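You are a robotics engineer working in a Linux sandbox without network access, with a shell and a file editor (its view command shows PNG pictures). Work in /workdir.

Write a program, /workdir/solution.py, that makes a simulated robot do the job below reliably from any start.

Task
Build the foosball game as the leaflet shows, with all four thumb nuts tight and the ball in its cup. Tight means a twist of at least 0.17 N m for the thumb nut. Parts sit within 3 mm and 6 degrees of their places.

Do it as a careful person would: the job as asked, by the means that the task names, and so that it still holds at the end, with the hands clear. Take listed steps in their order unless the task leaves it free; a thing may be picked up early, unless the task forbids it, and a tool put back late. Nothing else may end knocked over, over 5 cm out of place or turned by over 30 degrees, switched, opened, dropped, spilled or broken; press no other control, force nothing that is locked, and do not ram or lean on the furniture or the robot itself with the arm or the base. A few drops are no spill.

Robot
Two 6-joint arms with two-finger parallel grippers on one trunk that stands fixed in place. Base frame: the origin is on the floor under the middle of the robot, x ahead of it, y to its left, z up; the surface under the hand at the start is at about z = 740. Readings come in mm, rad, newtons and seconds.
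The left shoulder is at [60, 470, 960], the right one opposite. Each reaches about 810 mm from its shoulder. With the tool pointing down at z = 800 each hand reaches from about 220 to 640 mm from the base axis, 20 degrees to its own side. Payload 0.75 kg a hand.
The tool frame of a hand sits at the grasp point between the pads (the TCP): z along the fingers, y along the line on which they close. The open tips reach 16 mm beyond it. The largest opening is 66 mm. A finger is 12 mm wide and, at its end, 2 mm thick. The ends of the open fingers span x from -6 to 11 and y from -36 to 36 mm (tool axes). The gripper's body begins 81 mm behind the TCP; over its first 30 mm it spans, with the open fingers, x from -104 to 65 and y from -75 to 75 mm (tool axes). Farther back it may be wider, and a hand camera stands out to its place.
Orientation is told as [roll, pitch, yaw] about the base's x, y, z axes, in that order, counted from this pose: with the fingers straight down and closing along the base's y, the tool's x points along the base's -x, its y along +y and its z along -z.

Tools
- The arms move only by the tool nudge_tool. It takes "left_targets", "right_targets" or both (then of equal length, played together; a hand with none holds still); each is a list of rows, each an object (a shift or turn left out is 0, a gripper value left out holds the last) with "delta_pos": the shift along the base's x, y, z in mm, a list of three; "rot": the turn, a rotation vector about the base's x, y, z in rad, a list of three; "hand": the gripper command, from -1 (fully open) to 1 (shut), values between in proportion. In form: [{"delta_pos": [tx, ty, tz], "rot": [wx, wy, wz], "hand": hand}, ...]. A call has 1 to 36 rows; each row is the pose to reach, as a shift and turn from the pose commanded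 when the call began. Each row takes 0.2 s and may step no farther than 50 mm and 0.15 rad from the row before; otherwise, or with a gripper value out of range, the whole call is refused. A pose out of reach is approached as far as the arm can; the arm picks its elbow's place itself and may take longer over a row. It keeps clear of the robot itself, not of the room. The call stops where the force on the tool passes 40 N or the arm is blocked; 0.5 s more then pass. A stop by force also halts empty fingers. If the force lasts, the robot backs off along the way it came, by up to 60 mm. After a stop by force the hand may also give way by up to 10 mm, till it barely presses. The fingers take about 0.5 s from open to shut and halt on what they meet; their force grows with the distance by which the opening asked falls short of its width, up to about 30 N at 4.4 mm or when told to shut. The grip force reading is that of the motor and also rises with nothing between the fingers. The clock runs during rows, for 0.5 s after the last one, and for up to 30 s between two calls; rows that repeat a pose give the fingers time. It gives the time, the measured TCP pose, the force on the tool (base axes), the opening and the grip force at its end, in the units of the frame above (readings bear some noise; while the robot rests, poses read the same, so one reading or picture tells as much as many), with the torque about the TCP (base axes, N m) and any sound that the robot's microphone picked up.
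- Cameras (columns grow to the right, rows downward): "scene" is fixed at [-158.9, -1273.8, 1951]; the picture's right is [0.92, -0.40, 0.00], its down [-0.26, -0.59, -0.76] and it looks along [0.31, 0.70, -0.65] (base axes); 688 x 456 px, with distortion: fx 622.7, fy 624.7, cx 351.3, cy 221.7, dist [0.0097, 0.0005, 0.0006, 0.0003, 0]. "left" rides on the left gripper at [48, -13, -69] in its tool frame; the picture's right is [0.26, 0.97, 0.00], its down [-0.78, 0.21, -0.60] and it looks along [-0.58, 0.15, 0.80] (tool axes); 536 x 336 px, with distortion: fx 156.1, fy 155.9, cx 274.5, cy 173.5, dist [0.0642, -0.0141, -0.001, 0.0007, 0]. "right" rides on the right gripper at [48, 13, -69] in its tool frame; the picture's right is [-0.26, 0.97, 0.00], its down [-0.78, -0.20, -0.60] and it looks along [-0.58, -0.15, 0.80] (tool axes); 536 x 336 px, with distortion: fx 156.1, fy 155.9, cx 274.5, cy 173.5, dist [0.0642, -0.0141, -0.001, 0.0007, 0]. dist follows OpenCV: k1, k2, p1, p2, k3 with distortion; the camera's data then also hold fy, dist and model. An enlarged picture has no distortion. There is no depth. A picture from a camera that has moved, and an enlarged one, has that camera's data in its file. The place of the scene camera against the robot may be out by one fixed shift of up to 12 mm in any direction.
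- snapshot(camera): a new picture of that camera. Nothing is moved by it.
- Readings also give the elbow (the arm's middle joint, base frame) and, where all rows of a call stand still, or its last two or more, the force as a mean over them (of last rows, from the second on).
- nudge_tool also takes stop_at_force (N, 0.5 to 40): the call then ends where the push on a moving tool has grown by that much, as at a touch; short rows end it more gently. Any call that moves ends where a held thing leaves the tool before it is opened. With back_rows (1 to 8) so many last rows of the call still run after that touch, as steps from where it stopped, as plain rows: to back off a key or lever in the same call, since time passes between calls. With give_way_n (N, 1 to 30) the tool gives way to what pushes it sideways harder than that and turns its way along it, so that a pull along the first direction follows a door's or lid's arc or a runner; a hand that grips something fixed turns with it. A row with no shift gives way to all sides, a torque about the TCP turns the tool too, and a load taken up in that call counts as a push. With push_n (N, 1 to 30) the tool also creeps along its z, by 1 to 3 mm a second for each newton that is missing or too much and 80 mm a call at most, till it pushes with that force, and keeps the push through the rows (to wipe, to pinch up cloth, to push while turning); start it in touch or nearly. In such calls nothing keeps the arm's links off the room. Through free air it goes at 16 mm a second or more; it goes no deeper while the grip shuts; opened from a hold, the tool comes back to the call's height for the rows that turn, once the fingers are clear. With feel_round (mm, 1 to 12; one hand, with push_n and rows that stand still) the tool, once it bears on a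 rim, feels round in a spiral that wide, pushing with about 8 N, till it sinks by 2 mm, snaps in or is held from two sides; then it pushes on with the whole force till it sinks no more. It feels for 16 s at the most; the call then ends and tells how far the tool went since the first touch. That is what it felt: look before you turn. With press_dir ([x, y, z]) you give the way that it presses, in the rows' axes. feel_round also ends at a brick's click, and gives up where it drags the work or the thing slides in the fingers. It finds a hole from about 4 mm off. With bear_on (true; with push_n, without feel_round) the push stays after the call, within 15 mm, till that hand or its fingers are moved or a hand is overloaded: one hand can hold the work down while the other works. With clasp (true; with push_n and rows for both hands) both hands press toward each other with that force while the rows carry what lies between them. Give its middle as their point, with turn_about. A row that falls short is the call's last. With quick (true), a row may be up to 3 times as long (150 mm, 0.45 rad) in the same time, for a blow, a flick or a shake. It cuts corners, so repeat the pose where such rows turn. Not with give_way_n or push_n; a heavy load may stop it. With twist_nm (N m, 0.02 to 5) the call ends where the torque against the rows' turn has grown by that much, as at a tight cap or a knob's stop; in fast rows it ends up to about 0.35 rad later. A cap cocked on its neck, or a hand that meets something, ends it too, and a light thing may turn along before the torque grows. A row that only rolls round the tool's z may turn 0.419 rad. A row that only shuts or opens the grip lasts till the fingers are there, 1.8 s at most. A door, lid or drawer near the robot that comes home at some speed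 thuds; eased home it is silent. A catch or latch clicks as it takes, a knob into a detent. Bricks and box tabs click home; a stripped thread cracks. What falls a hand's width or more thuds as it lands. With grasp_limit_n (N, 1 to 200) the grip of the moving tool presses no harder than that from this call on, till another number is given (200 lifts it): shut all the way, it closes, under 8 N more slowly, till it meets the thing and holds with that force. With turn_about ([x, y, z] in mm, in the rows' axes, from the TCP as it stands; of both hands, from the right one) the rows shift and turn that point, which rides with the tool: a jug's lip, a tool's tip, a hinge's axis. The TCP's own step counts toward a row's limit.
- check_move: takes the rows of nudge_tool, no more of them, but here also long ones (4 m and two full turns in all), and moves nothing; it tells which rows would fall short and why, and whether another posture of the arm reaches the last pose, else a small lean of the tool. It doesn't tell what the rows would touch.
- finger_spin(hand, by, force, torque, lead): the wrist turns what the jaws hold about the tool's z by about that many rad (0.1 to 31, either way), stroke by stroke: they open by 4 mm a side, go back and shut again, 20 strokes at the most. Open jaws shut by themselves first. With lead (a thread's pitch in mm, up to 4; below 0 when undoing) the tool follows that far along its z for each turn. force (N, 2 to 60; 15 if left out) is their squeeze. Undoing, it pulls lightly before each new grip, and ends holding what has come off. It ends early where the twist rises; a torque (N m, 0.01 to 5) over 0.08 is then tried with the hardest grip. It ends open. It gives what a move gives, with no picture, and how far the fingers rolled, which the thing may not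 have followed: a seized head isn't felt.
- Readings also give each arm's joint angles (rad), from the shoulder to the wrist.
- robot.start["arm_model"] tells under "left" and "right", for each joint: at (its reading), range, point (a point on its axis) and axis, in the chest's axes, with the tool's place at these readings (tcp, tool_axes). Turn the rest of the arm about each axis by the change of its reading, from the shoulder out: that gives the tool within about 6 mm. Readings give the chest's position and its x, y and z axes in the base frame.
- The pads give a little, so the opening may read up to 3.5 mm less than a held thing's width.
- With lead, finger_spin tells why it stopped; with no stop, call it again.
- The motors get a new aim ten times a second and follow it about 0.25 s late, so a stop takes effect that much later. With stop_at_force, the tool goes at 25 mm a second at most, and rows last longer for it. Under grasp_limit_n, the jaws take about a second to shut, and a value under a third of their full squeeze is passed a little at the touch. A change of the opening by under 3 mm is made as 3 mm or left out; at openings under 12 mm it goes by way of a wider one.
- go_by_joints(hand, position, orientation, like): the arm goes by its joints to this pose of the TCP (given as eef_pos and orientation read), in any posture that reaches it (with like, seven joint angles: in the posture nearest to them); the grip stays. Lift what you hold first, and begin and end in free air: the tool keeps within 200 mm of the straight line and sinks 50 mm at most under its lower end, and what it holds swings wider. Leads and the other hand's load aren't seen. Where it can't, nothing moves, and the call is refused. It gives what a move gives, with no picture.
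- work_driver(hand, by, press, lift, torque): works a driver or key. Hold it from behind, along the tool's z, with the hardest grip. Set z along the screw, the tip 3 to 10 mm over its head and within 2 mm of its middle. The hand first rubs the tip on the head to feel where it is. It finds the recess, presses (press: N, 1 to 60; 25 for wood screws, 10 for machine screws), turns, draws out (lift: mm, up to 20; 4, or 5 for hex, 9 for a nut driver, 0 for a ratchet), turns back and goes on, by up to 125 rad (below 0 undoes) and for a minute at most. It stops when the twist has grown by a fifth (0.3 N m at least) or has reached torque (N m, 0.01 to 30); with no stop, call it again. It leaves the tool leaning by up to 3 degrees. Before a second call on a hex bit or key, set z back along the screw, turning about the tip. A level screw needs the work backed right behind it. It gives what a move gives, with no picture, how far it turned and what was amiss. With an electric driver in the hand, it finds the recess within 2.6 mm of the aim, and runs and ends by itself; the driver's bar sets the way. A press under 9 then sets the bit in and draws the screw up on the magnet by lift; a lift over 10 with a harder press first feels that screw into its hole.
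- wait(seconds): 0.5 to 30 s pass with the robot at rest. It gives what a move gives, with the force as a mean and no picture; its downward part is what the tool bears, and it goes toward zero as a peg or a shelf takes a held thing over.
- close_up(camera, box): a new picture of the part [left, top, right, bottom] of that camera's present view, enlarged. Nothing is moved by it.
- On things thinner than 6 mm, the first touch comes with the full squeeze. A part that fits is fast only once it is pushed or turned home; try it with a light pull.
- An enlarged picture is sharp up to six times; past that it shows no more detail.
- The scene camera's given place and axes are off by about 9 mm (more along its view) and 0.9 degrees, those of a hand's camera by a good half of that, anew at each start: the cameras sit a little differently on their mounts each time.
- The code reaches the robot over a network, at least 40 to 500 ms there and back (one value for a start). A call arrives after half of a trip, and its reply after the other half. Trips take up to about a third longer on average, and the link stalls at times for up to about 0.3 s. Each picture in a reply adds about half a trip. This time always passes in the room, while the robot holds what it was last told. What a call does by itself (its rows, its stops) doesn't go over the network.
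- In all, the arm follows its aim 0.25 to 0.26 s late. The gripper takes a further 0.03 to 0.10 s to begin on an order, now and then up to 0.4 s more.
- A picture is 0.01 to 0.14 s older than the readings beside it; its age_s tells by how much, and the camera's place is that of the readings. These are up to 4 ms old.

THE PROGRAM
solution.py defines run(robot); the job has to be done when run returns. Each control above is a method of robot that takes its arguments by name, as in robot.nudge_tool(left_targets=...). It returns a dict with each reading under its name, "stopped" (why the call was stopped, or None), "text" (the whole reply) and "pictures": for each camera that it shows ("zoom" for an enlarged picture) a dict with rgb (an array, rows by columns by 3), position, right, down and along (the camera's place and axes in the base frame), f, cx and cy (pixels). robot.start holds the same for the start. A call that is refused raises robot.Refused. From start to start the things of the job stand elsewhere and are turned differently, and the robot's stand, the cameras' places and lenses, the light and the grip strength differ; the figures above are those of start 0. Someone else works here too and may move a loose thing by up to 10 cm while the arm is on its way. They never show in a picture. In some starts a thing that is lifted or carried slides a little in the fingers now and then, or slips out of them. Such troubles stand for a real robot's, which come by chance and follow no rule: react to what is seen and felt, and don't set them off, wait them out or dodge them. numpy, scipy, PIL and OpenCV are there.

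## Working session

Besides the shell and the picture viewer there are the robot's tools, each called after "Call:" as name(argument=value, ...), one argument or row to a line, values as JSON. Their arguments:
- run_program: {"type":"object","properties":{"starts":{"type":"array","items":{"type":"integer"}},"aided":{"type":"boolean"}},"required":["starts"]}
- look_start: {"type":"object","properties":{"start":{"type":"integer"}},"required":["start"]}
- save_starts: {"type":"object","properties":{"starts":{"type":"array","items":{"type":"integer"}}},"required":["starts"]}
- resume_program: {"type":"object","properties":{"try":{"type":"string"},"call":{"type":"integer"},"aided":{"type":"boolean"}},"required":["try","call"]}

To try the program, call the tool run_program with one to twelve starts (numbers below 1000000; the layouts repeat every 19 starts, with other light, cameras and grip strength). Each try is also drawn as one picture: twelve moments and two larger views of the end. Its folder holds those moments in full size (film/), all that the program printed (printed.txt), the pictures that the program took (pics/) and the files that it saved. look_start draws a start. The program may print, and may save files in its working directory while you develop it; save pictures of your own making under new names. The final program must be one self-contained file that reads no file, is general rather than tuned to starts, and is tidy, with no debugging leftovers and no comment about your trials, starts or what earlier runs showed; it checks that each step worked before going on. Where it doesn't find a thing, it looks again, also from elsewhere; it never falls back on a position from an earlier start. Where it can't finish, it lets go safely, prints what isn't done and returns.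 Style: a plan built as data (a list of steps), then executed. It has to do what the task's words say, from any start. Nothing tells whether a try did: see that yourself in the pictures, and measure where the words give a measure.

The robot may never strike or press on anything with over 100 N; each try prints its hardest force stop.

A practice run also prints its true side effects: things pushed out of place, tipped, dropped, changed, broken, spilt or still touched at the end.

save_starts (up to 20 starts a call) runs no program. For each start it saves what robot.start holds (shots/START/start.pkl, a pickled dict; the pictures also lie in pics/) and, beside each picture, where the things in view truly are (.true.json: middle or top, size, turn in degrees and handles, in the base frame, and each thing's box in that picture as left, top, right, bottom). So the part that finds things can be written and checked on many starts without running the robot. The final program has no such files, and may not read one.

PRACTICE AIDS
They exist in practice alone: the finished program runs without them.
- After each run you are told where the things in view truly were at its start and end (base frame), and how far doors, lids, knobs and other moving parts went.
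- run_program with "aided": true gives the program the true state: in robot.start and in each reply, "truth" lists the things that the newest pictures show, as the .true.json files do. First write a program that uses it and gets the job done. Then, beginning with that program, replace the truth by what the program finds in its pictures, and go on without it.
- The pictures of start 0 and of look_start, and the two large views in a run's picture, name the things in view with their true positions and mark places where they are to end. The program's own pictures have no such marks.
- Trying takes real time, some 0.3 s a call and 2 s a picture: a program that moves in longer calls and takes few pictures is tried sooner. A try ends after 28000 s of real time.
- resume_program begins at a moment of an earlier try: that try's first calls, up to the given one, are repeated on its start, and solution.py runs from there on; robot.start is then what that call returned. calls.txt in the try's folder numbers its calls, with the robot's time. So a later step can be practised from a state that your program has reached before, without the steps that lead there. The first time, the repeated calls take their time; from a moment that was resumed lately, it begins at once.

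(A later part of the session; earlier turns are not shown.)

```bash
cd /workdir && cat src/c_parts.py src/d_kinds.py src/l_station.py
```

```text
# ---------------------------------------------------------------- the parts

TABLE = 740.0
BOARD = 8.0
WALL_TOP, PITCH_LEVEL, POCKET_FLOOR, ROD_LEVEL, CUP_FLOOR = 82.0, 28.0, 25.0, 73.7, 56.4
STUD, STUD_TOP, PIN_TOP = (70.0, 79.0), 103.0, 91.0
RAIL_HEIGHT, RAIL_TOP, BALL_RADIUS = 12.0, 94.0, 9.0
SIDES = (-1, 1)


def cabinet_shape():
    """x runs to the blue end, the cup hangs on the -y side, the origin is on the table."""
    top, pitch = WALL_TOP, PITCH_LEVEL
    solids = [box("pitch", (-135.3, 135.3), (-73, 73), (24, pitch)), box("wood", (-135, 135), (-73, 73), (16, 24)),
              box("wood", (-13.3, 13.3), (-111.7, -108.2), (53, 63.5), 0.6),
              box("wood", (-13.3, 13.3), (-88.5, -84), (53, 63.5), 0.6),
              box("wood", (-13.3, 13.3), (-111.7, -84), (53, CUP_FLOOR), 0.6)]
    lines = [painted_line([(0, -73, pitch), (0, 73, pitch)], 1.2), painted_circle(EZ * pitch, 24, 1.2)]
    cuts = [-147] + [x + s * 4.35 for x in (-105, -35, 35, 105) for s in SIDES] + [147]
    for s in SIDES:
        wall = (s * 72.9, s * 85)
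        solids += [box("wood", (-147, 147), wall, (15.6, 70.6), 1.0),
                   box("red" if s < 0 else "blue", (s * 102.45, s * 135.3), (-29.4, 29.4), (27, pitch + 0.05)),
                   box("wood", (s * 135, s * 174.4), (-33.3, 33.3), (18, POCKET_FLOOR), 1.0),
                   box("wood", (s * 168.5, s * 174.4), (-33.3, 33.3), (23, 33.6), 1.0),
                   box("wood", (s * 9.8, s * 13.3), (-111.7, -84), (53, 63.5), 0.6)]
        for a, b in zip(cuts[::2], cuts[1::2]):
            profile = ((a, 68), (b, 68), (a, top - 2.2), (b, top - 2.2), (a + 2.2, top), (b - 2.2, top))
            solids.append(hull("wood", [(x, y, z) for y in wall for x, z in profile], 0.5))
        lines.append(painted_line([(s * x, y, pitch) for x, y in
                                   ((135, 46.65), (83.7, 46.65), (83.7, -46.65), (135, -46.65))], 1.2))
        for t in SIDES:
            stud = np.array([s * STUD[0], t * STUD[1], 0])
            solids += [box("wood", (s * 134.8, s * 147), (t * 27.7, t * 76), (15.6, top), 1.0),
                       box("wood", (s * 145, s * 174.4), (t * 27.5, t * 33.3), (23, 33.6), 1.0),
                       box("wood", (s * 122, s * 147), (t * 60, t * 85), (0, 16), 1.0),
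                       cylinder("steel", stud + EZ * (top - 1), stud + EZ * STUD_TOP, 3.05, 1.0),
                       cylinder("brass", (s * 141, t * 43, top - 1), (s * 141, t * 43, PIN_TOP), 2.55, 2.0)]
    return Shape(solids, lines)


def goal_shape():
    """Open toward -x."""
    solids = [box("white", (-16, 16), (-27, 27), heights, 0.6) for heights in ((0, 3), (47, 50))]
    solids.append(box("net", (14, 15.5), (-24, 24), (3, 47)))
    for s in SIDES:
        solids.append(box("net", (-13, 13), (s * 25, s * 26.5), (3, 47)))
        solids += [box("white", (t * 13, t * 16), (s * 24, s * 27), (1, 49), 0.6) for t in SIDES]
    return Shape(solids)


def nut_shape():
    return Shape([cylinder("black", EZ * 4.8, EZ * 16, 12.2, 0.2), cylinder("brass", EZ * 0, EZ * 4.8, 7.7, 0.2),
                  cylinder("hole", EZ * -0.05, EZ * 16.05, 3.25)])


def bar_shape(colour):
    """Along x."""
    solids = [box(colour, (-54, 54), (-8, 8), (0, 10.8), 0.8), cylinder("steel", (-33, 0, 19.5), (33, 0, 19.5), 1.2)]
    for s in SIDES:
        solids += [box(colour, (s * 30.8, s * 34.8), (-2.6, 2.6), (10, 25), 0.6),
                   cylinder("bore", (s * 43, 0, -0.05), (s * 43, 0, 10.85), 3.0)]
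    solids += [cylinder("white", (x - 3.9, 0, 19.5), (x + 3.9, 0, 19.5), 5, 3.8) for x in range(-18, 19, 9)]
    return Shape(solids)


def rail_shape():
    return Shape([box("rail", (-147, 147), (-9, 9), (0, RAIL_HEIGHT), 0.8)]
                 + [cylinder("bore", (s * STUD[0], 0, -0.05), (s * STUD[0], 0, RAIL_HEIGHT + 0.05), 3.4) for s in SIDES])


def rod_shape(colour, men):
    """Along x with the handle at -x; the origin is on the axis, between the bumpers."""
    solids = [cylinder("steel", EX * -107, EX * 111, 3.25, 0.3), cylinder(colour, EX * -159, EX * -107, 8.3, 1.5)]
    solids += [cylinder("black", EX * (s * 54.2), EX * (s * 60.6), 6.55, 1.0) for s in SIDES]
    for x in men:
        solids += [box(colour, (x - 8.75, x + 8.75), (-5.8, 5.8), (-13.5, 8.1), 2.0),
                   box("white", (x - 7, x + 7), (-5.05, 5.05), (-24.3, -12.5), 1.5),
                   box(colour, (x - 4.45, x + 4.45), (-3.6, 3.6), (-37.5, -23.5), 1.0),
                   box("black", (x - 4.9, x + 4.9), (-4.25, 4.25), (-41.8, -37.1), 1.0), sphere("skin", (x, 0, 14.3), 6)]
    return Shape(solids)


def tray_shape():
    solids = [box("board", (-160, 160), (-109, 109), (0, BOARD), 0.5), box("board", (124, 146), (-51, -29), (7, 13), 0.5)]
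    solids += [box("board", (s * 89, s * 101), (33, 98), (7, 16), 0.5) for s in SIDES]
    solids += [cylinder("board", (x, y, 7), (x, y, 20), 2.2) for x in (-128, -83) for y in (-12, -68)]
    return Shape(solids)


def rack_shape():
    return Shape([box("board", (-160, 160), (-108, 108), (0, BOARD), 0.5)]
                 + [box("board", (s * 71, s * 81), (-100, 100), (7, 61), 0.5) for s in SIDES])


def leaflet_shape():
    """It faces -x and leans back on a flat foot; the origin is under its lower edge."""
    return Shape([hull("white", [(x + d, y, z) for x, z in ((0, 1), (140, 266)) for y in (-210, 210) for d in (0, 4)]),
                  box("net", (4, 190), (-210, 210), (0, 2))])


def finger_shape(margin=0.0):
    """The finger on the +y side, with its tip's inner face at y = 0."""
    m = margin
    return Shape([hull("finger", [(x, y, 16 + m) for x in (-2.2 - m, 7.6 + m) for y in (-m, 1.7 + m)]
                       + [(x, y, -44) for x in (-21.4 - m, 20.5 + m) for y in (4.7 - m, 25 + m)])])


CABINET = cabinet_shape()
FINGER, FINGER_SHADOW = finger_shape(), finger_shape(1.5)


class Kind:
    """What is known of one sort of thing.

    key: the colour that gives it away. rests: the directions in it that may point up.
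    twins: in how many turns about z it is the same. grips: point, closing line, width, cost.
    gates: on its way down to its place, at which height which points must be how well aimed.
    marks: points of which the camera should see one while the thing is held.
    rolls: by how much it may be turned about x when it is put in its place.
    leans: from which angles it falls back to its first rest.
    play: how far off along x, y and z it may seem when it is in its place.
    square: it is large and stands level on the table, about square to the robot.
    """

    def __init__(self, name, shape, key, count=1, rests=(EZ,), twins=1, grips=(), gates=(), marks=(),
                 rolls=(0,), leans=(12, 24), play=2.3, square=False):
        self.name, self.shape, self.key, self.count, self.square = name, shape, MATERIAL[key], count, square
        self.rests, self.twins, self.play = unit(rests), spins(twins), play
        self.grips, self.gates, self.marks, self.leans = grips, gates, marks, leans
        self.skin = np.vstack([shape.corners, shape.edges[::4, :3]])
        self.bulk = grid(*(np.linspace(a, b, int((b - a) / 20) + 2) for a, b in zip(shape.low, shape.high)))
        self.rolls = np.array([pose(rotation=turn(EX * roll * DEG)) for roll in rolls])

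    def resting(self, up):
        """Its pose on a level at height 0 with this direction up."""
        rotation = swing(up, EZ)
        return pose(-EZ * (self.shape.corners @ rotation[2]).min(), rotation)

    def settled(self, place):
        """The number of the rest to which it falls when it is let go at this pose, and its pose then."""
        nearness = (place @ self.twins)[:, 2, :3] @ self.rests.T + 0.2 * (np.arange(len(self.rests)) == 0)
        twin, rest = np.unravel_index(nearness.argmax(), nearness.shape)
        rotation = (place @ self.twins[twin])[:3, :3]
        return int(rest), pose(place[:3, 3], swing(rotation @ self.rests[rest], EZ) @ rotation)

    def sway(self, place):
        """The doubt about the pose of a thing that rolls freely about its x."""
        return spread((10 * (len(self.rolls) > 1), 0, 0), 0, place)


class Thing:
    """One thing on the table, at the pose where it was last seen."""

    def __init__(self, kind, place):
        self.kind, self.pose = kind, place

    @property
    def body(self):
        return self.kind.shape, self.pose

    @property
    def middle(self):
        return apply(self.pose, self.kind.shape.middle)

    def corners(self, margin=0.0):
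        return apply(self.pose, block(self.kind.shape.low - margin, self.kind.shape.high + margin))


def rod_kind(colour, role):
    men = (0,) if role == "keeper" else (-34, 34)
    places = (-40, -30, -20, 22) if role == "keeper" else (-14, -5, 5, 14)
    grips = [(EX * x, turn(EX * roll * DEG) @ EY, 7, 0.015 * abs(x + 20)) for x in places for roll in range(0, 180, 15)]
    return Kind(f"{colour} {role} rod", rod_shape(colour, men), colour, rests=(EZ, EY, -EY), grips=grips,
                gates=[(11.3, [(s * 79, 0, 0, 1, 3.0) for s in SIDES] + [(0, 0, 1, 0, 1.5)])],
                rolls=range(-30, 31, 15), play=(2.3, 4, 4))


def bar_kind(colour):
    grips = [((x, 0, 7), EY, 16, 0.02 * abs(x)) for x in range(-24, 25, 12)] + [((x, 0, 8.6), EY, 16, 0.6) for x in (-18, 0, 18)]
    grips += [((0, 0, 12), EZ, 24.5, 1.0)] + [((s * 47, 0, 5.4), EZ, 10.8, 1.2) for s in SIDES]
    return Kind(f"{colour} score bar", bar_shape(colour), colour, rests=(EZ, EY), twins=2, grips=grips, leans=(34, 40),
                gates=[(9.0, [(s * 43, 0, 1, 1, 1.5) for s in SIDES])])


GOAL = Kind("goal", goal_shape(), "white", 2, (EZ, EY, EX),
            grips=[((x, 0, 44), EY, 54, 0.02 * abs(x)) for x in (-8, 0, 5, 9)]
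            + [((0, y, 46), EX, 32, 0.5 + 0.02 * abs(y)) for y in (-12, 0, 12)],
            gates=[(57.0, [(-11, 0, 0, 1, 0.8), (-16, 0, 0, 1, 0.8)]),
                   (8.6, [(16, s * 27, 1, 0, 0.9) for s in SIDES] + [(16, 0, 0, 1, 0.7)])])
RODS = {(colour, role): rod_kind(colour, role) for colour in ("red", "blue") for role in ("keeper", "forward")}
RAIL = Kind("rail", rail_shape(), "rail", 2, (EZ, EY), 2, leans=(40, 46),
            grips=[((x, 0, 7), EY, 18, 0.6 * abs(x / 26) ** 3) for x in range(-39, 40, 13)]
            + [((x, 0, 6), EZ, 12, 0.6 * abs(x / 26) ** 3) for x in (-26, 0, 26)],
            marks=[(s * STUD[0], 0, RAIL_HEIGHT) for s in SIDES],
            gates=[(21.0, [(s * STUD[0], 0, 1, 1, 1.2) for s in SIDES])])
NUT = Kind("thumb nut", nut_shape(), "black", 4, (EZ, (0.74, 0, 0.67), EX, -EZ), 24,
           grips=[(EZ * 10.4, EY, 24, 0.0), (EZ * 7.5, EY, 24, 2.5)], gates=[(3.0, [(0, 0, 1, 1, 0.85)])])
BARS = {colour: bar_kind(colour) for colour in ("red", "blue")}
BALL = Kind("ball", Shape([sphere("yellow", (0, 0, 0), BALL_RADIUS)]), "yellow", twins=24, play=5.0,
            grips=[((0, 0, 0), EY, 18, 0.0), ((0, 0, 2.3), EY, 18, 2.0)])
FRAME = Kind("cabinet", CABINET, "pitch")
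LEAFLET = Kind("leaflet", leaflet_shape(), "white", square=True)
TRAY = Kind("tray", tray_shape(), "board", square=True)
RACK = Kind("rack", rack_shape(), "board", square=True)
PARTS = [RAIL, *BARS.values(), *RODS.values(), GOAL, NUT, BALL]
PIN = Kind("pin", Shape([cylinder("steel", EZ * -9, EZ * 0, 2.8), cylinder("wood", EZ * -20, EZ * -9, 30)]), "steel", twins=24,
           grips=[(EZ * z, EY, 5.5, 0.0) for z in (0.3, -1.5)])
PINS = np.array([(s * x, t * y, z) for x, y, z in ((*STUD, STUD_TOP), (141, 43, PIN_TOP)) for s in SIDES for t in SIDES])


# ---------------------------------------------------------------- the plan

class Step:
    """Puts a thing in its seat, given in the cabinet's frame. Steps of one stage may go in any order.

    The thing is let go `above` its seat; a screwed thing is then turned down and tightened.
    """

    def __init__(self, stage, title, kind, seat, above=0.0, screwed=False):
        self.stage, self.title, self.kind, self.above, self.screwed = stage, title, kind, above, screwed
        self.seat = flat_pose(*seat[:3], seat[3] * DEG)
        self.release = shifted(self.seat, EZ * above)


PLAN = [
    Step(1, "goal at the red end", GOAL, (-151.8, 0, POCKET_FLOOR, 180)),
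    Step(1, "goal at the blue end", GOAL, (151.8, 0, POCKET_FLOOR, 0)),
    Step(2, "red keeper rod", RODS["red", "keeper"], (-105, 0, ROD_LEVEL, 90)),
    Step(2, "red forward rod", RODS["red", "forward"], (35, 0, ROD_LEVEL, 90)),
    Step(3, "blue keeper rod", RODS["blue", "keeper"], (105, 0, ROD_LEVEL, -90)),
    Step(3, "blue forward rod", RODS["blue", "forward"], (-35, 0, ROD_LEVEL, -90)),
    Step(4, "rail on the cup's side", RAIL, (0, -STUD[1], WALL_TOP, 0)),
    Step(4, "rail on the plain side", RAIL, (0, STUD[1], WALL_TOP, 0)),
    Step(5, "nut at the red end, cup's side", NUT, (-STUD[0], -STUD[1], RAIL_TOP, 0), above=6.0, screwed=True),
    Step(5, "nut at the blue end, cup's side", NUT, (STUD[0], -STUD[1], RAIL_TOP, 0), above=6.0, screwed=True),
    Step(5, "nut at the red end, plain side", NUT, (-STUD[0], STUD[1], RAIL_TOP, 0), above=6.0, screwed=True),
    Step(5, "nut at the blue end, plain side", NUT, (STUD[0], STUD[1], RAIL_TOP, 0), above=6.0, screwed=True),
    Step(6, "red score bar", BARS["red"], (-141, 0, WALL_TOP, 90)),
    Step(6, "blue score bar", BARS["blue"], (141, 0, WALL_TOP, 90)),
    Step(7, "ball in its cup", BALL, (0, -98.3, 67.0, 0), above=7.0),
]
SLIDING = [step for step in PLAN if step.kind in RODS.values()]


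@functools.lru_cache(maxsize=None)
def built(steps):
    """The cabinet with the things of these steps in their seats, as one kind of thing."""
    solids = [solid.placed(step.seat) for step in steps for solid in step.kind.shape.solids]
    return Kind("cabinet", Shape(CABINET.solids + solids, CABINET.lines), "pitch")


# ---------------------------------------------------------------- where the cabinet should stand
#
# The arms don't reach every seat where the cabinet first stands, so a hand draws it by a stud or pin.
# A station is the cabinet's centre, as a complex number, and its yaw.

TOW_STEP, TOW_REACH, TOW_RADIUS = 15.0, 655.0, 150.0
NUT_GRIP = 20.0


def flat(points):
    return points[..., 0] + 1j * points[..., 1]


def station_of(place):
    return np.array([flat(place[:3, 3])]), np.array([yaw_of(place)])


def towed(centres, yaws, pins, shifts):
    """The stations after pins are drawn by small shifts: the cabinet trails behind them on its feet."""
    levers = pins * np.exp(1j * yaws)
    turned = yaws + (levers.conjugate() * shifts).imag / (TOW_RADIUS ** 2 + np.abs(levers) ** 2)
    return centres + levers + shifts - pins * np.exp(1j * turned), turned


@functools.lru_cache(maxsize=None)
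def ways_into(step):
    """The grasps, tool poses in the cabinet's frame and costs with which a step's thing can be seated."""
    frame = flat_pose(500, 0, TABLE)
    there = [(s.kind.shape, frame @ s.seat) for s in PLAN if s.stage <= step.stage and s is not step]
    grasps = grasps_of(step.kind)
    relief = Relief([(CABINET, frame)] + there)
    grasp, tools, costs = Ends(None, grasps, *seatings(step.kind, frame @ step.release), relief, steepest=STEEP).all
    good = np.isfinite(costs)
    return grasp[good], inverse(frame) @ tools[good], (costs + grasps.costs[grasp])[good]


class Need:
    """What one piece of work costs at each station.

    It is done at a point; its options are (arm, wrists, costs), all in the cabinet's frame.
    `margin` is the reach to spare that it wants.
    """

    def __init__(self, point, options, margin=4.0):
        self.point, self.options, self.margin = flat(point), [], margin
        for arm, wrists, costs in options:
            order = np.argsort(costs)
            kept = order[np.unique(np.rint(wrists[order, :2] / 22), axis=0, return_index=True)[1]]
            kept = kept[costs[kept] < costs.min(initial=np.inf) + 7]
            self.options.append((arm.link, wrists[kept], costs[kept]))

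    @classmethod
    def to_seat(cls, step, arms, table, relay_cost, margin):
        grasp, tools, costs = ways_into(step)
        kind, options = step.kind, []
        relay = np.full(len(grasps_of(kind).tools), relay_cost + (7 if kind.shape.slender else 2))
        scenes = [(*takings(thing), table.relief(thing)) for thing in table.loose if thing.kind is kind]
        for arm in arms:
            picks = np.min([relay] + [Ends(arm, grasps_of(kind), *scene).cost for scene in scenes], axis=0)
            options.append((arm, arm.link.wrist(tools) + EZ * 27, costs + picks[grasp]))
        return cls(step.seat[:3, 3], options, margin)

    @classmethod
    def to_take(cls, thing, arms, table):
        """For a thing that is in the cabinet."""
        _, tools, costs = Ends(None, grasps_of(thing.kind), *takings(thing), table.relief(thing)).all
        local, good = inverse(table.cabinet.pose), np.isfinite(costs)
        return cls(apply(local, thing.middle), [(arm, arm.link.wrist(local @ tools[good]) + EZ * 27, 0.5 * costs[good]) for arm in arms])

    @classmethod
    def to_tighten(cls, step, arms):
        point = step.seat[:3, 3]
        return cls(point, [(arm, point[None] + EZ * (NUT_GRIP + arm.link.hand), np.zeros(1)) for arm in arms])

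    def cost(self, centres, yaws):
        best = np.full(len(centres), np.inf)
        for link, wrists, costs in self.options:
            across = np.abs(centres[:, None] + np.exp(1j * yaws)[:, None] * flat(wrists) - flat(link.shoulder))
            spare = link.longest - np.hypot(across, TABLE + wrists[:, 2] - link.shoulder[2])
            prices = np.interp(spare, (-400, -3, 0.3 * self.margin, self.margin, self.margin + 15), (100, 25, 7, 1.2, 0))
            best = np.minimum(best, (costs + prices).min(1, initial=100))
        return best + np.interp((centres + np.exp(1j * yaws) * self.point).real - STAND_FRONT, (0, 58, 68), (40, 14, 0))


class Hazards:
    """What it costs that the cabinet, with its rods, comes near other things or near the table's edge."""

    SIDE = np.r_[np.linspace(-147, 147, 25) + 85j, 147 + 1j * np.linspace(-85, 85, 14), 174 + 1j * np.linspace(-33, 33, 6),
                 160 + 33j, 160 - 33j]
    FOOT = np.array([147 + 85j, 122 + 85j, 147 + 60j, 122 + 60j])
    OUTLINES = ((5, np.r_[FOOT, -FOOT, FOOT.conj(), -FOOT.conj()]), (13, np.r_[SIDE, -SIDE]), (50, np.array([-10, 10]) - 112j),
                (63, flat(grid((-105, 35), (-160, -140, -120))) * np.array([[1], [-1]])))

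    def __init__(self, table):
        heights = table.relief(*table.assembly, *table.loose).layer(0)
        parts = Relief([thing.body for thing in table.loose if thing not in table.inside()]).layer(16)
        heights[parts > Relief([]).layer(16)] = np.inf
        self.edge, self.maps = table.edge, []
        for level, _ in self.OUTLINES:
            clear = (heights < TABLE + level).astype(np.uint8)
            outside, inside = (CELL * cv2.distanceTransform(mask, cv2.DIST_L2, 5) for mask in (clear, 1 - clear))
            self.maps.append(5 * np.exp(-outside / 4) + inside)

    def cost(self, centres, yaws):
        turns, worst = np.exp(1j * yaws)[:, None], []
        for (_, outline), prices in zip(self.OUTLINES, self.maps):
            cells = (centres[:, None] + turns * outline.ravel() - flat(MAP_ORIGIN)) / CELL + (0.5 + 0.5j)
            worst.append(prices[cells.real.astype(int).clip(0, MAP_SIZE[0] - 1), cells.imag.astype(int).clip(0, MAP_SIZE[1] - 1)].max(1))
        feet = centres[:, None] + turns * flat(block((-134.5, -72.5), (134.5, 72.5)))
        inset = (feet.real - self.edge[0] - self.edge[1] * feet.imag).min(1)
        return np.max(worst, axis=0) + np.interp(inset, (-100, 0, 8, 20), (200, 5, 0.6, 0))


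def plan_tow(table, arms, firm, later, made, held, former):
    """The best series of pulls, each as (pin, heading, number of steps); it is empty if the cabinet best stays.

    The firm needs have to be met; for the later ones it could be moved again. The more pulls have been `made`,
    the more another has to gain. `held` is a pin in the hand. The rest of the `former` series stays in the race.
    """
    def burden(centres, yaws):
        return (sum(2 * need.cost(centres, yaws) for need in firm + [hazards])
                + sum(np.interp(need.cost(centres, yaws), (0, 7, 25, 100), (0, 7, 8, 16)) for need in later))

    hazards, tops = Hazards(table), apply(table.cabinet.pose, PINS)
    moves = grid(np.nonzero(table.relief().under(tops) < tops[:, 2] + 1)[0], np.arange(0, 360, 30)).astype(int)
    centres, yaws = station_of(table.cabinet.pose)
    spent, series, seen = np.array([0.4 + 0.15 * made if made else 3.0]), np.zeros((1, 0, 3), int), {}
    best = burden(centres, yaws)[0] - 0.3, []
    for depth in range(10 if len(moves) else 0):
        pins, headings = np.tile(moves, (len(centres), 1)).T
        centres, yaws, spent, series = (np.repeat(v, len(moves), 0) for v in (centres, yaws, spent, series))
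        spent, shifts = spent + (1.0 if depth else 1.0 * (pins != held)), TOW_STEP * np.exp(1j * headings * DEG)
        begin, reached = centres + flat(PINS[pins]) * np.exp(1j * yaws), []
        for count in range(1, 7):
            centres, yaws = towed(centres, yaws, flat(PINS[pins]), shifts)
            stretch = np.min([np.maximum(np.abs(begin - flat(arm.link.shoulder)),
                                         np.abs(begin + count * shifts - flat(arm.link.shoulder))) for arm in arms], axis=0)
            spent = spent + 0.1 + hazards.cost(centres, yaws) + np.where(stretch > TOW_REACH, 1e3, 0)
            reached.append((centres, yaws, spent, np.hstack([series, np.c_[pins, headings, 0 * pins + count][:, None]])))
        centres, yaws, spent, series = map(np.concatenate, zip(*reached))
        cells = np.rint(np.c_[centres.real / 9, centres.imag / 9, yaws / (4 * DEG)]) @ (1, 1e3, 1e6)
        order = np.argsort(spent)
        order = order[spent[order] < min(best[0], 1e3)]
        loyal = np.nonzero((series == former[:depth + 1]).all((1, 2)))[0].tolist() if depth < len(former) else []
        kept = np.array(loyal + [k for k in order[np.unique(cells[order], return_index=True)[1]] if spent[k] < seen.get(cells[k], 1e3)], int)
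        if not len(kept):
            break
        seen.update(zip(cells[kept], spent[kept]))
        totals = spent[kept] + burden(centres[kept], yaws[kept])
        if totals.min() < best[0]:
            best = totals.min(), series[kept[totals.argmin()]].tolist()
        totals[:len(loyal)] = 0
        kept = kept[np.argsort(totals)[:120]]
        centres, yaws, spent, series = centres[kept], yaws[kept], spent[kept], series[kept]
    record("series", None, total=best[0], series=best[1])
    return best[1]
```

```bash
cd /workdir && cat src/h_arm.py src/j_table.py
```

```text
# ---------------------------------------------------------------- an arm with its camera

OPEN = 66.0
MIRROR = np.diag([1.0, -1.0, 1.0, 1.0])
DEAD_BAND = np.array([0.12, 0.15, 0.13, 0.17, 0.22, 0.16]) * DEG
DROOP, DRAG = 1.5 * DEG, 0.9 * DEG
ROW_SHIFT, ROW_TURN, CALL_ROWS = 48.0, 0.145, 36
DIP, BASE_GIVE = 7.0, 14.0
WORKING_POSTURE = np.array([0.0, -0.5, 1.0, 0.0, 1.1, 0.0])
ERROR_SIZES = np.r_[[0.3 * DEG] * 3, [1.5] * 3, [2 * DEG] * 6, [1.0 * DEG] * 3, [0.8 * DEG] * 3, [6.0, 6.0, 9.0]]


class Trouble(Exception):
    """Something did not go as planned; the step may be tried again."""


class Arm:
    """Moves one hand in true coordinates.

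    The readings are off by `errors`: a twist of the base, six joint offsets, the give of
    three joints under weight, and a twist of the camera on its mount.
    """

    def __init__(self, robot, side):
        self.robot, self.side, self.sign = robot, side, 1 if side == "left" else -1
        self.link = Linkage(robot.start["arm_model"][side], robot.start["chest position"])
        self.lens = {key: value for key, value in robot.start["pictures"][side].items() if key != "rgb"}
        self.blank = View(robot.start["pictures"][side])
        self.errors, self.error_doubt = np.zeros(len(ERROR_SIZES)), np.diag(ERROR_SIZES ** 2)
        self.slack, self.bias, self.tint = np.zeros(6), np.zeros(6), np.zeros(3)
        self.note(robot.start)
        self.aim = self.halt()
        self.given_mount = inverse(self.link.tool(self.read)) @ self.blank.pose

    def note(self, reply):
        side = self.side
        tool = pose(reply[f"{side}_eef_pos"], Rotation.from_euler("xyz", reply[f"{side}_orientation"]).as_matrix() @ DOWN)
        self.read = self.link.angles(tool) + self.slack
        self.opening, self.reply, self.just_read = float(reply[f"{side}_opening"]), reply, True
        return reply

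    # From readings to true poses and back.

    @property
    def base(self):
        shoulder = pose(self.link.shoulder)
        return moved(shoulder, self.errors[:6]) @ inverse(shoulder)

    @property
    def mount(self):
        return moved(self.given_mount, self.errors[15:])

    def offsets(self, read):
        give = np.zeros(6)
        give[[1, 2, 4]] = self.errors[12:15] * self.link.sag(read)[[1, 2, 4]]
        return self.errors[6:12] + give

    def tool_at(self, read):
        return self.base @ self.link.tool(read + self.offsets(read))

    @property
    def tool(self):
        return self.tool_at(self.read)

    def reading_for(self, tool):
        angles = self.link.angles(inverse(self.base) @ tool)
        return angles - self.offsets(angles - self.errors[6:12])

    def levers(self, read, point):
        """The twist that each error gives to something at this point that rides on the camera."""
        tool, axes, points = self.link.chain(read + self.offsets(read))
        base, tool = self.base, self.base @ tool

        def hinges(directions, through):
            return np.vstack([directions.T, np.cross(directions, point - through).T])

        def slides(directions):
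            return np.vstack([np.zeros((3, 3)), directions.T])

        joints = hinges(axes @ base[:3, :3].T, apply(base, points))
        return np.hstack([hinges(np.eye(3), self.link.shoulder), slides(np.eye(3)), joints,
                          (joints * self.link.sag(read))[:, [1, 2, 4]],
                          hinges(tool[:3, :3].T, (tool @ self.mount)[:3, 3]), slides(tool[:3, :3].T)])

    def doubt(self, point):
        """How far off something at this point may appear in the camera."""
        levers = self.levers(self.read, point)
        return levers @ self.error_doubt @ levers.T + spread(0.3, 1.2, about=self.tool[:3, 3] - point)

    # Pictures.

    def fingers(self, shape=FINGER_SHADOW):
        return [(shape, flip @ pose(EY * self.opening / 2)) for flip in (np.eye(4), MIRROR)]

    def look(self, points=None):
        """A view from the hand's camera, enlarged on these points."""
        if points is None:
            picture = self.robot.snapshot(camera=self.side)["pictures"][self.side]
        else:
            picture = self.robot.close_up(camera=self.side, box=self.frame(points))["pictures"]["zoom"]
        view = View(picture)
        read = self.link.angles(view.pose @ inverse(self.given_mount))
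        if self.just_read:
            self.slack = self.slack + read - self.read
        self.read, self.just_read = read, False
        view.read, view.pose, view.tint = read, self.tool @ self.mount, self.tint
        view.fingers = [(shape, inverse(self.mount) @ place) for shape, place in self.fingers()]
        return view

    def frame(self, points):
        """The box of the camera's picture that holds these points."""
        size = self.blank.size
        local = apply(inverse(self.tool @ self.mount), points)
        flat = np.clip(local[:, :2] / np.maximum(local[:, 2:], 15), -1.8, 1.8)
        squares = np.minimum((flat ** 2).sum(1, keepdims=True), 3)
        k1, k2 = np.asarray(self.lens.get("dist", (0, 0)))[:2]
        pixels = np.clip(flat * (1 + k1 * squares + k2 * squares ** 2) * self.blank.f + self.blank.centre, 0, size)
        low, high = pixels.min(0), pixels.max(0)
        half = size / 2 * np.clip(((high - low + 8) / size).max(), 1 / 6, 0.98)
        middle = np.clip((low + high) / 2, half, size - half)
        return [float(v) for v in (*(middle - half), *(middle + half))]

    # Moves.

    def lead(self, read, way):
        """How far the command has to run ahead of joints that move this way."""
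        sag = self.link.sag(read)
        return way * (DEAD_BAND + DRAG * np.abs(sag)) - DROOP * sag + self.bias

    def halt(self):
        """What the robot commands at the start and after a stop: the pose it is in, with its weight made up for."""
        return self.read - DROOP * self.link.sag(self.read)

    def learn(self, miss):
        self.bias = np.clip(self.bias - miss, -3 * DEG, 3 * DEG)

    def follow(self, path, opening=None, free=True, **options):
        """Leads the joints through these readings. In free air, what they miss corrects later commands."""
        track = np.vstack([self.read, path])
        ways = np.clip((track[1:] - track[np.maximum(np.arange(len(path)) - 2, 0)]) / (0.04 * DEG), -1, 1)
        self.command([read + self.lead(read, way) for read, way in zip(path, ways)], opening, **options)
        if free:
            self.learn(np.where(np.abs(ways[-1]) == 1, 0.4, 0) * (self.read - path[-1]))

    def rows(self, before, after):
        """Aims from one to another, in steps that are short enough for a row each."""
        step = difference(self.link.tool(after), self.link.tool(before))
        count = math.ceil(max(norm(step[:3]) / ROW_TURN, norm(step[3:]) / ROW_SHIFT))
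        if count <= 1:
            return [after]
        marks = np.linspace(before, after, count + 1)
        return [row for pair in zip(marks, marks[1:]) for row in self.rows(*pair)]

    def nudge(self, targets, **options):
        try:
            return self.note(self.robot.nudge_tool(**{f"{self.side}_targets": targets}, **options))
        except self.robot.Refused as refusal:
            raise Trouble(f"a move of the {self.side} arm was refused: {refusal}") from refusal

    def command(self, aims, opening=None, **options):
        rows = [row for pair in zip([self.aim] + aims, aims) for row in self.rows(*pair)]
        for first in range(0, len(rows), CALL_ROWS):
            chunk, origin = rows[first:first + CALL_ROWS], self.link.tool(self.aim)
            steps = [difference(self.link.tool(aim), origin) for aim in chunk]
            targets = [{"delta_pos": step[3:].tolist(), "rot": step[:3].tolist()} for step in steps]
            if opening is not None:
                targets[0]["hand"] = float(np.clip(1 - 2 * opening / OPEN, -1, 1))
            reply = self.nudge(targets, **options)
            self.aim = chunk[-1].copy()
            if reply["stopped"]:
                self.aim = self.halt()
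                raise Trouble(f"the {self.side} arm was stopped: {reply['stopped']}")

    def line(self, start, end, step=40.0):
        """Readings along a straight line between two tool poses."""
        twist = difference(end, start)
        count = int(max(norm(twist[3:]) / step, norm(twist[:3]) / min(0.13, step * 0.01))) + 1
        return [self.reading_for(moved(start, twist * (k + 1) / count)) for k in range(count)]

    def arc(self, start, end):
        """Readings along the way on which all joints turn evenly between two tool poses."""
        a, b = self.reading_for(start), self.reading_for(end)
        marks = [self.link.tool(a + (b - a) * share) for share in np.linspace(0, 1, 9)]
        steps = np.array([difference(p, q) for p, q in zip(marks[1:], marks)])
        count = int(8 * max(np.linalg.norm(steps[:, :3], axis=1).max() / 0.135,
                            np.linalg.norm(steps[:, 3:], axis=1).max() / 42)) + 1
        return [a + (b - a) * (k + 1) / count for k in range(count)]

    def glide(self, tool, step=40.0, **options):
        self.follow(self.line(self.tool, tool, step), **options)

    def grip(self, opening, **options):
        self.command([self.aim], opening, **options)

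    def sweep(self, tool, **options):
        self.follow(self.arc(self.tool, tool), **options)

    def relax(self):
        """Takes the strain out of the joints, so that the hand won't spring when it lets go."""
        self.command([self.read + self.lead(self.read, 0)])

    def slope(self, tool, way):
        """How the readings change for each mm that the hand goes this way from a pose."""
        return (self.reading_for(tool) - self.reading_for(shifted(tool, -5 * way))) / 5

    def dip(self, tool, way=-EZ):
        """Backs off and comes to a pose along `way`, with every joint from the same side each time.

        Friction then repeats itself, so what one dip misses corrects the next.
        """
        if norm(tool[:3, 3] - self.tool[:3, 3]) > 40 or turns_from(tool, self.tool) > 20 * DEG:
            raise Trouble(f"the {self.side} hand is not near its aim")
        goal, slope = self.reading_for(tool), self.slope(tool, way)
        side = np.where(slope > -0.01 * DEG, 1.0, -1.0)
        slant = side * np.maximum(np.abs(slope), 0.045 * DEG)
        back = DIP + (self.tool[:3, 3] - tool[:3, 3]) @ way
        stages = [(read, -side * (np.abs(slope) > 0.01 * DEG))
                  for read in self.line(self.tool, shifted(self.tool, -way * back), 8) * int(back > 0)]
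        stages += [(goal - slant * DIP, -side)] * 2 + [(goal - slant * left, side) for left in (4.5, 2.5, 0.9, 0)]
        self.command([read + self.lead(read, ways) for read, ways in stages])
        record("dipped", None, miss=difference(self.tool, tool), joints=(self.read - goal) / DEG * [DEG, DEG, DEG, 1, 1, 1], side=side.astype(int).tolist(), bias=self.bias / DEG * [DEG, DEG, DEG, 1, 1, 1])
        miss = norm(self.tool[:3, 3] - tool[:3, 3])
        self.learn(np.interp(miss, (1.5, 4, 7, 20), (0.4, 0.75, 0.75, 0.25)) * (self.read - goal))

    def sink(self, depth, way=-EZ, step=1.7):
        """Goes on after a dip, or with a negative depth comes back, without looking at the readings."""
        origin = self.link.tool(self.aim)
        way = way @ self.base[:3, :3]
        depths = np.linspace(0, depth, math.ceil(abs(depth) / step) + 1)[1:]
        self.command([self.link.angles(shifted(origin, way * d)) for d in depths])

    def haul(self, tool):
        """Drags something along a line in short stages; each makes up for part of what the joints gave before."""
        path = self.line(self.tool, tool, 9)
        strain = np.zeros(6)
        strain[0] = BASE_GIVE * (path[-1] - self.read)[0] / max(norm((tool - self.tool)[:3, 3]), 5)
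        for count, read in enumerate(path + [path[-1]] * 3):
            aim = read + self.lead(read, np.clip((read - self.read) / (0.4 * DEG), -1, 1)) + strain
            self.command([(self.aim + aim) / 2, aim])
            record("hauled", None, miss=difference(self.tool, self.tool_at(read)), strain=strain / DEG * [DEG, DEG, DEG, 1, 1, 1], opening=self.opening)
            strain += 0.45 * (read - self.read)
            if count >= len(path) - 1 and norm((tool - self.tool)[:3, 3]) < 5:
                break

    def roll(self, angle, step, sink=0.0, **options):
        """Turns the wrist alone, in rows of `step`, while the hand sinks a little."""
        origin, count, targets = self.link.tool(self.aim), math.ceil(abs(angle) / step), []
        for share in np.arange(1, count + 1) / count:
            end = shifted(origin @ flat_pose(0, 0, 0, angle * share), -EZ * sink * share)
            change = difference(end, origin)
            targets.append({"delta_pos": change[3:].tolist(), "rot": change[:3].tolist()})
        reply = self.nudge(targets, **options)
        self.aim = self.halt() if reply["stopped"] else self.link.angles(end)
        return reply

    # Reach.

    def room(self, tools):
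        """How well one pose or an array of them can be reached, roughly in mm to spare."""
        return self.link.room(self.link.angles(inverse(self.base) @ tools) - self.offsets(WORKING_POSTURE))

    def within_reach(self, tool, pull=0.0):
        """The pose, drawn toward the shoulder by `pull` and as much more as its reach needs."""
        inward = unit((self.link.shoulder - self.link.wrist(tool)) * [1, 1, 0])
        while norm(self.link.wrist(shifted(tool, inward * pull)) - self.link.shoulder) > self.link.longest and pull < 400:
            pull += 2
        return shifted(tool, inward * pull)


# ---------------------------------------------------------------- what stands where

CELL, MAP_ORIGIN, MAP_SIZE = 2.0, np.array([60.0, -800.0]), np.array([480, 800])
STAND_FRONT, STAND_TOP = 175.0, 825.0


@functools.lru_cache(maxsize=80)
def stamp(shape, packed_pose):
    """The cells of the map under a body, and its heights there."""
    place = np.frombuffer(packed_pose).reshape(4, 4)
    corners = (apply(place, shape.corners)[:, :2] - MAP_ORIGIN) / CELL
    low = np.clip(corners.min(0).astype(int), 0, MAP_SIZE - 1)
    high = np.clip(corners.max(0).astype(int) + 2, low + 1, MAP_SIZE)
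    heights = from_above(shape, place, grid(*map(np.arange, low, high)) * CELL + MAP_ORIGIN)[0]
    return tuple(map(slice, low, high)), heights.reshape(high - low).astype(np.float32)


class Relief:
    """The height of the highest thing over each spot."""

    def __init__(self, bodies, edge=(0.0, 0.0)):
        heights = np.full(MAP_SIZE, TABLE, np.float32)
        xs, ys = (low + CELL * np.arange(size) for low, size in zip(MAP_ORIGIN, MAP_SIZE))
        heights[xs[:, None] < edge[0] + edge[1] * ys] = 0
        heights[xs < STAND_FRONT] = STAND_TOP
        for shape, place in bodies:
            cells, tops = stamp(shape, place.tobytes())
            heights[cells] = np.maximum(heights[cells], tops)
        self.layers = {0: heights}

    def layer(self, margin):
        """The greatest height within a margin of each spot; with a margin below 0, the least."""
        if margin not in self.layers:
            disc = cv2.getStructuringElement(cv2.MORPH_ELLIPSE, (2 * int(abs(margin) / CELL) + 1,) * 2)
            self.layers[margin] = (cv2.dilate if margin > 0 else cv2.erode)(self.layers[0], disc)
        return self.layers[margin]

    def under(self, points, margin=0):
        x, y = np.moveaxis(np.clip((points[..., :2] - MAP_ORIGIN) / CELL + 0.5, 0, MAP_SIZE - 1).astype(int), -1, 0)
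        return self.layer(margin)[x, y]

    def gap(self, points, margin=0):
        """How high the lowest of each set of points is over what lies under it."""
        return (points[..., 2] - self.under(points, margin)).min(-1)


class Table:
    """All that is known to be on the table, and its near edge: x at y = 0, and its slope."""

    def __init__(self, cabinet):
        self.cabinet, self.edge = Thing(FRAME, cabinet), (STAND_FRONT, 0.0)
        self.fixtures, self.loose, self.seated = [], [], {}

    @property
    def assembly(self):
        return [self.cabinet, *self.seated.values()]

    def bodies(self, *without):
        return [thing.body for thing in self.assembly + self.fixtures + self.loose if thing not in without]

    def masks(self):
        """The leaflet's pictures must not be taken for parts."""
        return [thing.body for thing in self.fixtures if thing.kind is LEAFLET]

    def relief(self, *without):
        return Relief(self.bodies(*without), self.edge)

    def sunken(self, thing):
        """How deep a thing seems to be in the table or the tray, where it cannot be."""
        corners = apply(thing.pose, thing.kind.shape.corners)
        lowest = corners[corners[:, 2] < corners[:, 2].min() + 1.5]
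        ground = min(np.median(self.relief(*self.loose).under(lowest)), TABLE + BOARD)
        return max(0.0, ground - lowest[:, 2].min())

    def inside(self):
        """The loose things that lie in or on the cabinet."""
        local = inverse(self.cabinet.pose)
        return [t for t in self.loose if (np.abs(apply(local, t.middle) - (0, 0, 100)) < (147, 85, 75)).all()]

    def move_cabinet(self, place):
        change = place @ np.linalg.inv(self.cabinet.pose)
        for thing in self.assembly + self.inside():
            thing.pose = change @ thing.pose


# ---------------------------------------------------------------- the gripper's bulk

def finger_points():
    """Points on both shut fingers, tips first."""
    points = []
    for z in (16, 12, 7, 0, -8, -18, -30, -44, -60, -76):
        share = min((16 - z) / 60, 1)
        xs = np.linspace(-2.5 - 20 * share, 8 + 14 * share, 3 + int(3 * share))
        points += [(x, s * (0.1 + y), z) for x in xs for y in (4.7 * share, 1.7 + 23.3 * share) for s in SIDES]
    return np.array(points)


FINGER_POINTS, TIP_POINTS = finger_points(), 12
BODY_POINTS = np.vstack([
    grid(np.linspace(-25, 25, 4), np.linspace(-75, 75, 10), [-75]), grid((38, 52, 66), (-36, -12, 12, 36), (-65, -92)),
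    grid(np.linspace(-110, -50, 5), (-25, 0, 25), [-89]), grid([-110], (-25, 0, 25), (-112, -135)),
    grid((-40, 0, 40), (-40, 0, 40), (-135, -180, -230))])
GRAZE = 8.0
PAD, CAMERA = np.array([2.7, 0.0, 16.0]), np.array([48.0, 0.0, -69.0])


def carried(tools, points):
    """Points in the tool's frame (one set, or a set for each), at each of these tool poses."""
    return points @ np.swapaxes(tools[..., :3, :3], -1, -2) + tools[..., None, :3, 3]


def opened(openings):
    return FINGER_POINTS + np.sign(FINGER_POINTS * EY) * np.asarray(openings, float)[..., None, None] / 2


BULK = np.vstack([opened(OPEN)[::3], opened(OPEN)[:TIP_POINTS], BODY_POINTS])


def cramped(tools):
    """Whether the hand would be so near the robot's own stand that it isn't let go there."""
    near = tools[..., 0, 3] < STAND_FRONT + 260
    bulk = carried(tools[near], BULK)
    near[near] = ((bulk[..., 0] < STAND_FRONT + 14) & (bulk[..., 2] < STAND_TOP + 12)).any(-1)
    return near


def snags(relief, tools, openings):
    """What it costs that the gripper comes near other things at these poses; inf where it would strike them."""
    fingers = carried(tools, opened(openings))
    cost = sum(price * (relief.gap(fingers, margin) < 0.3) for margin, price in ((0, GRAZE), (2, 1.8), (4, 0.6), (8, 0.25)))
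    strikes = (relief.gap(fingers[:, :TIP_POINTS]) < 0.3) | (relief.gap(fingers) < -14)
    return np.where(strikes | (relief.gap(carried(tools, BODY_POINTS), 8) < 2), np.inf, cost)


def roomiest(arm, tools, relief):
    """The first of these poses that the open hand reaches well clear of everything; else the best of them."""
    tools = np.array([arm.within_reach(tool) for tool in tools])
    return tools[np.argmax(np.minimum(relief.gap(carried(tools, BULK), 8), 6) + np.minimum(arm.room(tools), 0) - 50 * cramped(tools))]


def beside(arm, tool, distance, relief):
    """A pose at one side of this one, from which a second look tells how far away things are."""
    sides = sorted(SIDES, key=lambda side: -min(arm.room(tool @ pose(EY * side * distance)), 20))
    return roomiest(arm, [shifted(tool @ pose(EY * side * distance), EZ * rise) for rise in (5, 25, 45) for side in sides], relief)


def route(arm, goal, relief, load=np.zeros((0, 3))):
    """Readings along a way to a tool pose: straight up, across no higher than needed, and straight down."""
    start, bulk = arm.tool, np.vstack([BULK, opened(0)[:TIP_POINTS], load])

    def column(tool, level, pull):
        heights = np.linspace(0, max(0.0, level - tool[2, 3]), int(max(0.0, level - tool[2, 3]) / 25) + 2)
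        return [arm.within_reach(shifted(tool, EZ * h), pull * (h == heights[-1])) for h in heights[1:]]

    for pull, rise in itertools.product((0, 90), range(0, 260, 25)):
        level = min(start[2, 3], goal[2, 3]) + rise
        up, down = column(start, level, pull), column(goal, level, pull)
        across = arm.arc(up[-1], down[-1])
        tools = [up[-1]] + [arm.tool_at(read) for read in across]
        tools = np.array(tools + [between(a, b, 0.5) for a, b in zip(tools, tools[1:])])
        if relief.gap(carried(tools, bulk), 16).min() > 16:
            return [arm.reading_for(tool) for tool in up] + across + [arm.reading_for(tool) for tool in down[-2::-1] + [goal]]
    raise Trouble(f"there is no free way for the {arm.side} arm")


def viewpoint(arm, points, distance, directions, relief, bodies=()):
    """The cost of the best tool pose from which the camera sees these points along one of the directions, and the pose.

    Earlier directions are preferred. The fingers hide the lower part of the picture.
    """
    target, best = points.mean(0), (np.inf, None)
    for rank, direction in enumerate(unit(directions)):
        eye = target - distance * direction
        rays = unit(points - eye)
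        hidden = (cast(bodies, eye, rays)[0] < np.linalg.norm(points - eye, axis=1) - 25).mean()
        cameras = pose(eye, swing(EZ, direction)) @ spins(24) @ pose(rotation=turn(-EX * 30 * DEG))
        tools = cameras @ inverse(arm.mount)
        x, y, z = np.moveaxis(rays @ cameras[:, :3, :3], -1, 0)
        missed = ((np.abs(x) > 1.6 * z) | (y < -1.07 * z) | (y > -0.2 * z)).mean(1)
        swung = np.abs(arm.link.angles(tools)[:, 5] - arm.read[5])
        costs = 0.1 * rank + 3 * missed + 3 * hidden + 0.02 * swung
        costs[(arm.room(tools) < 4) | (relief.gap(carried(tools, BULK), 16) < 20)] = np.inf
        if costs.min() < best[0]:
            best = costs.min(), tools[costs.argmin()]
    return best
```

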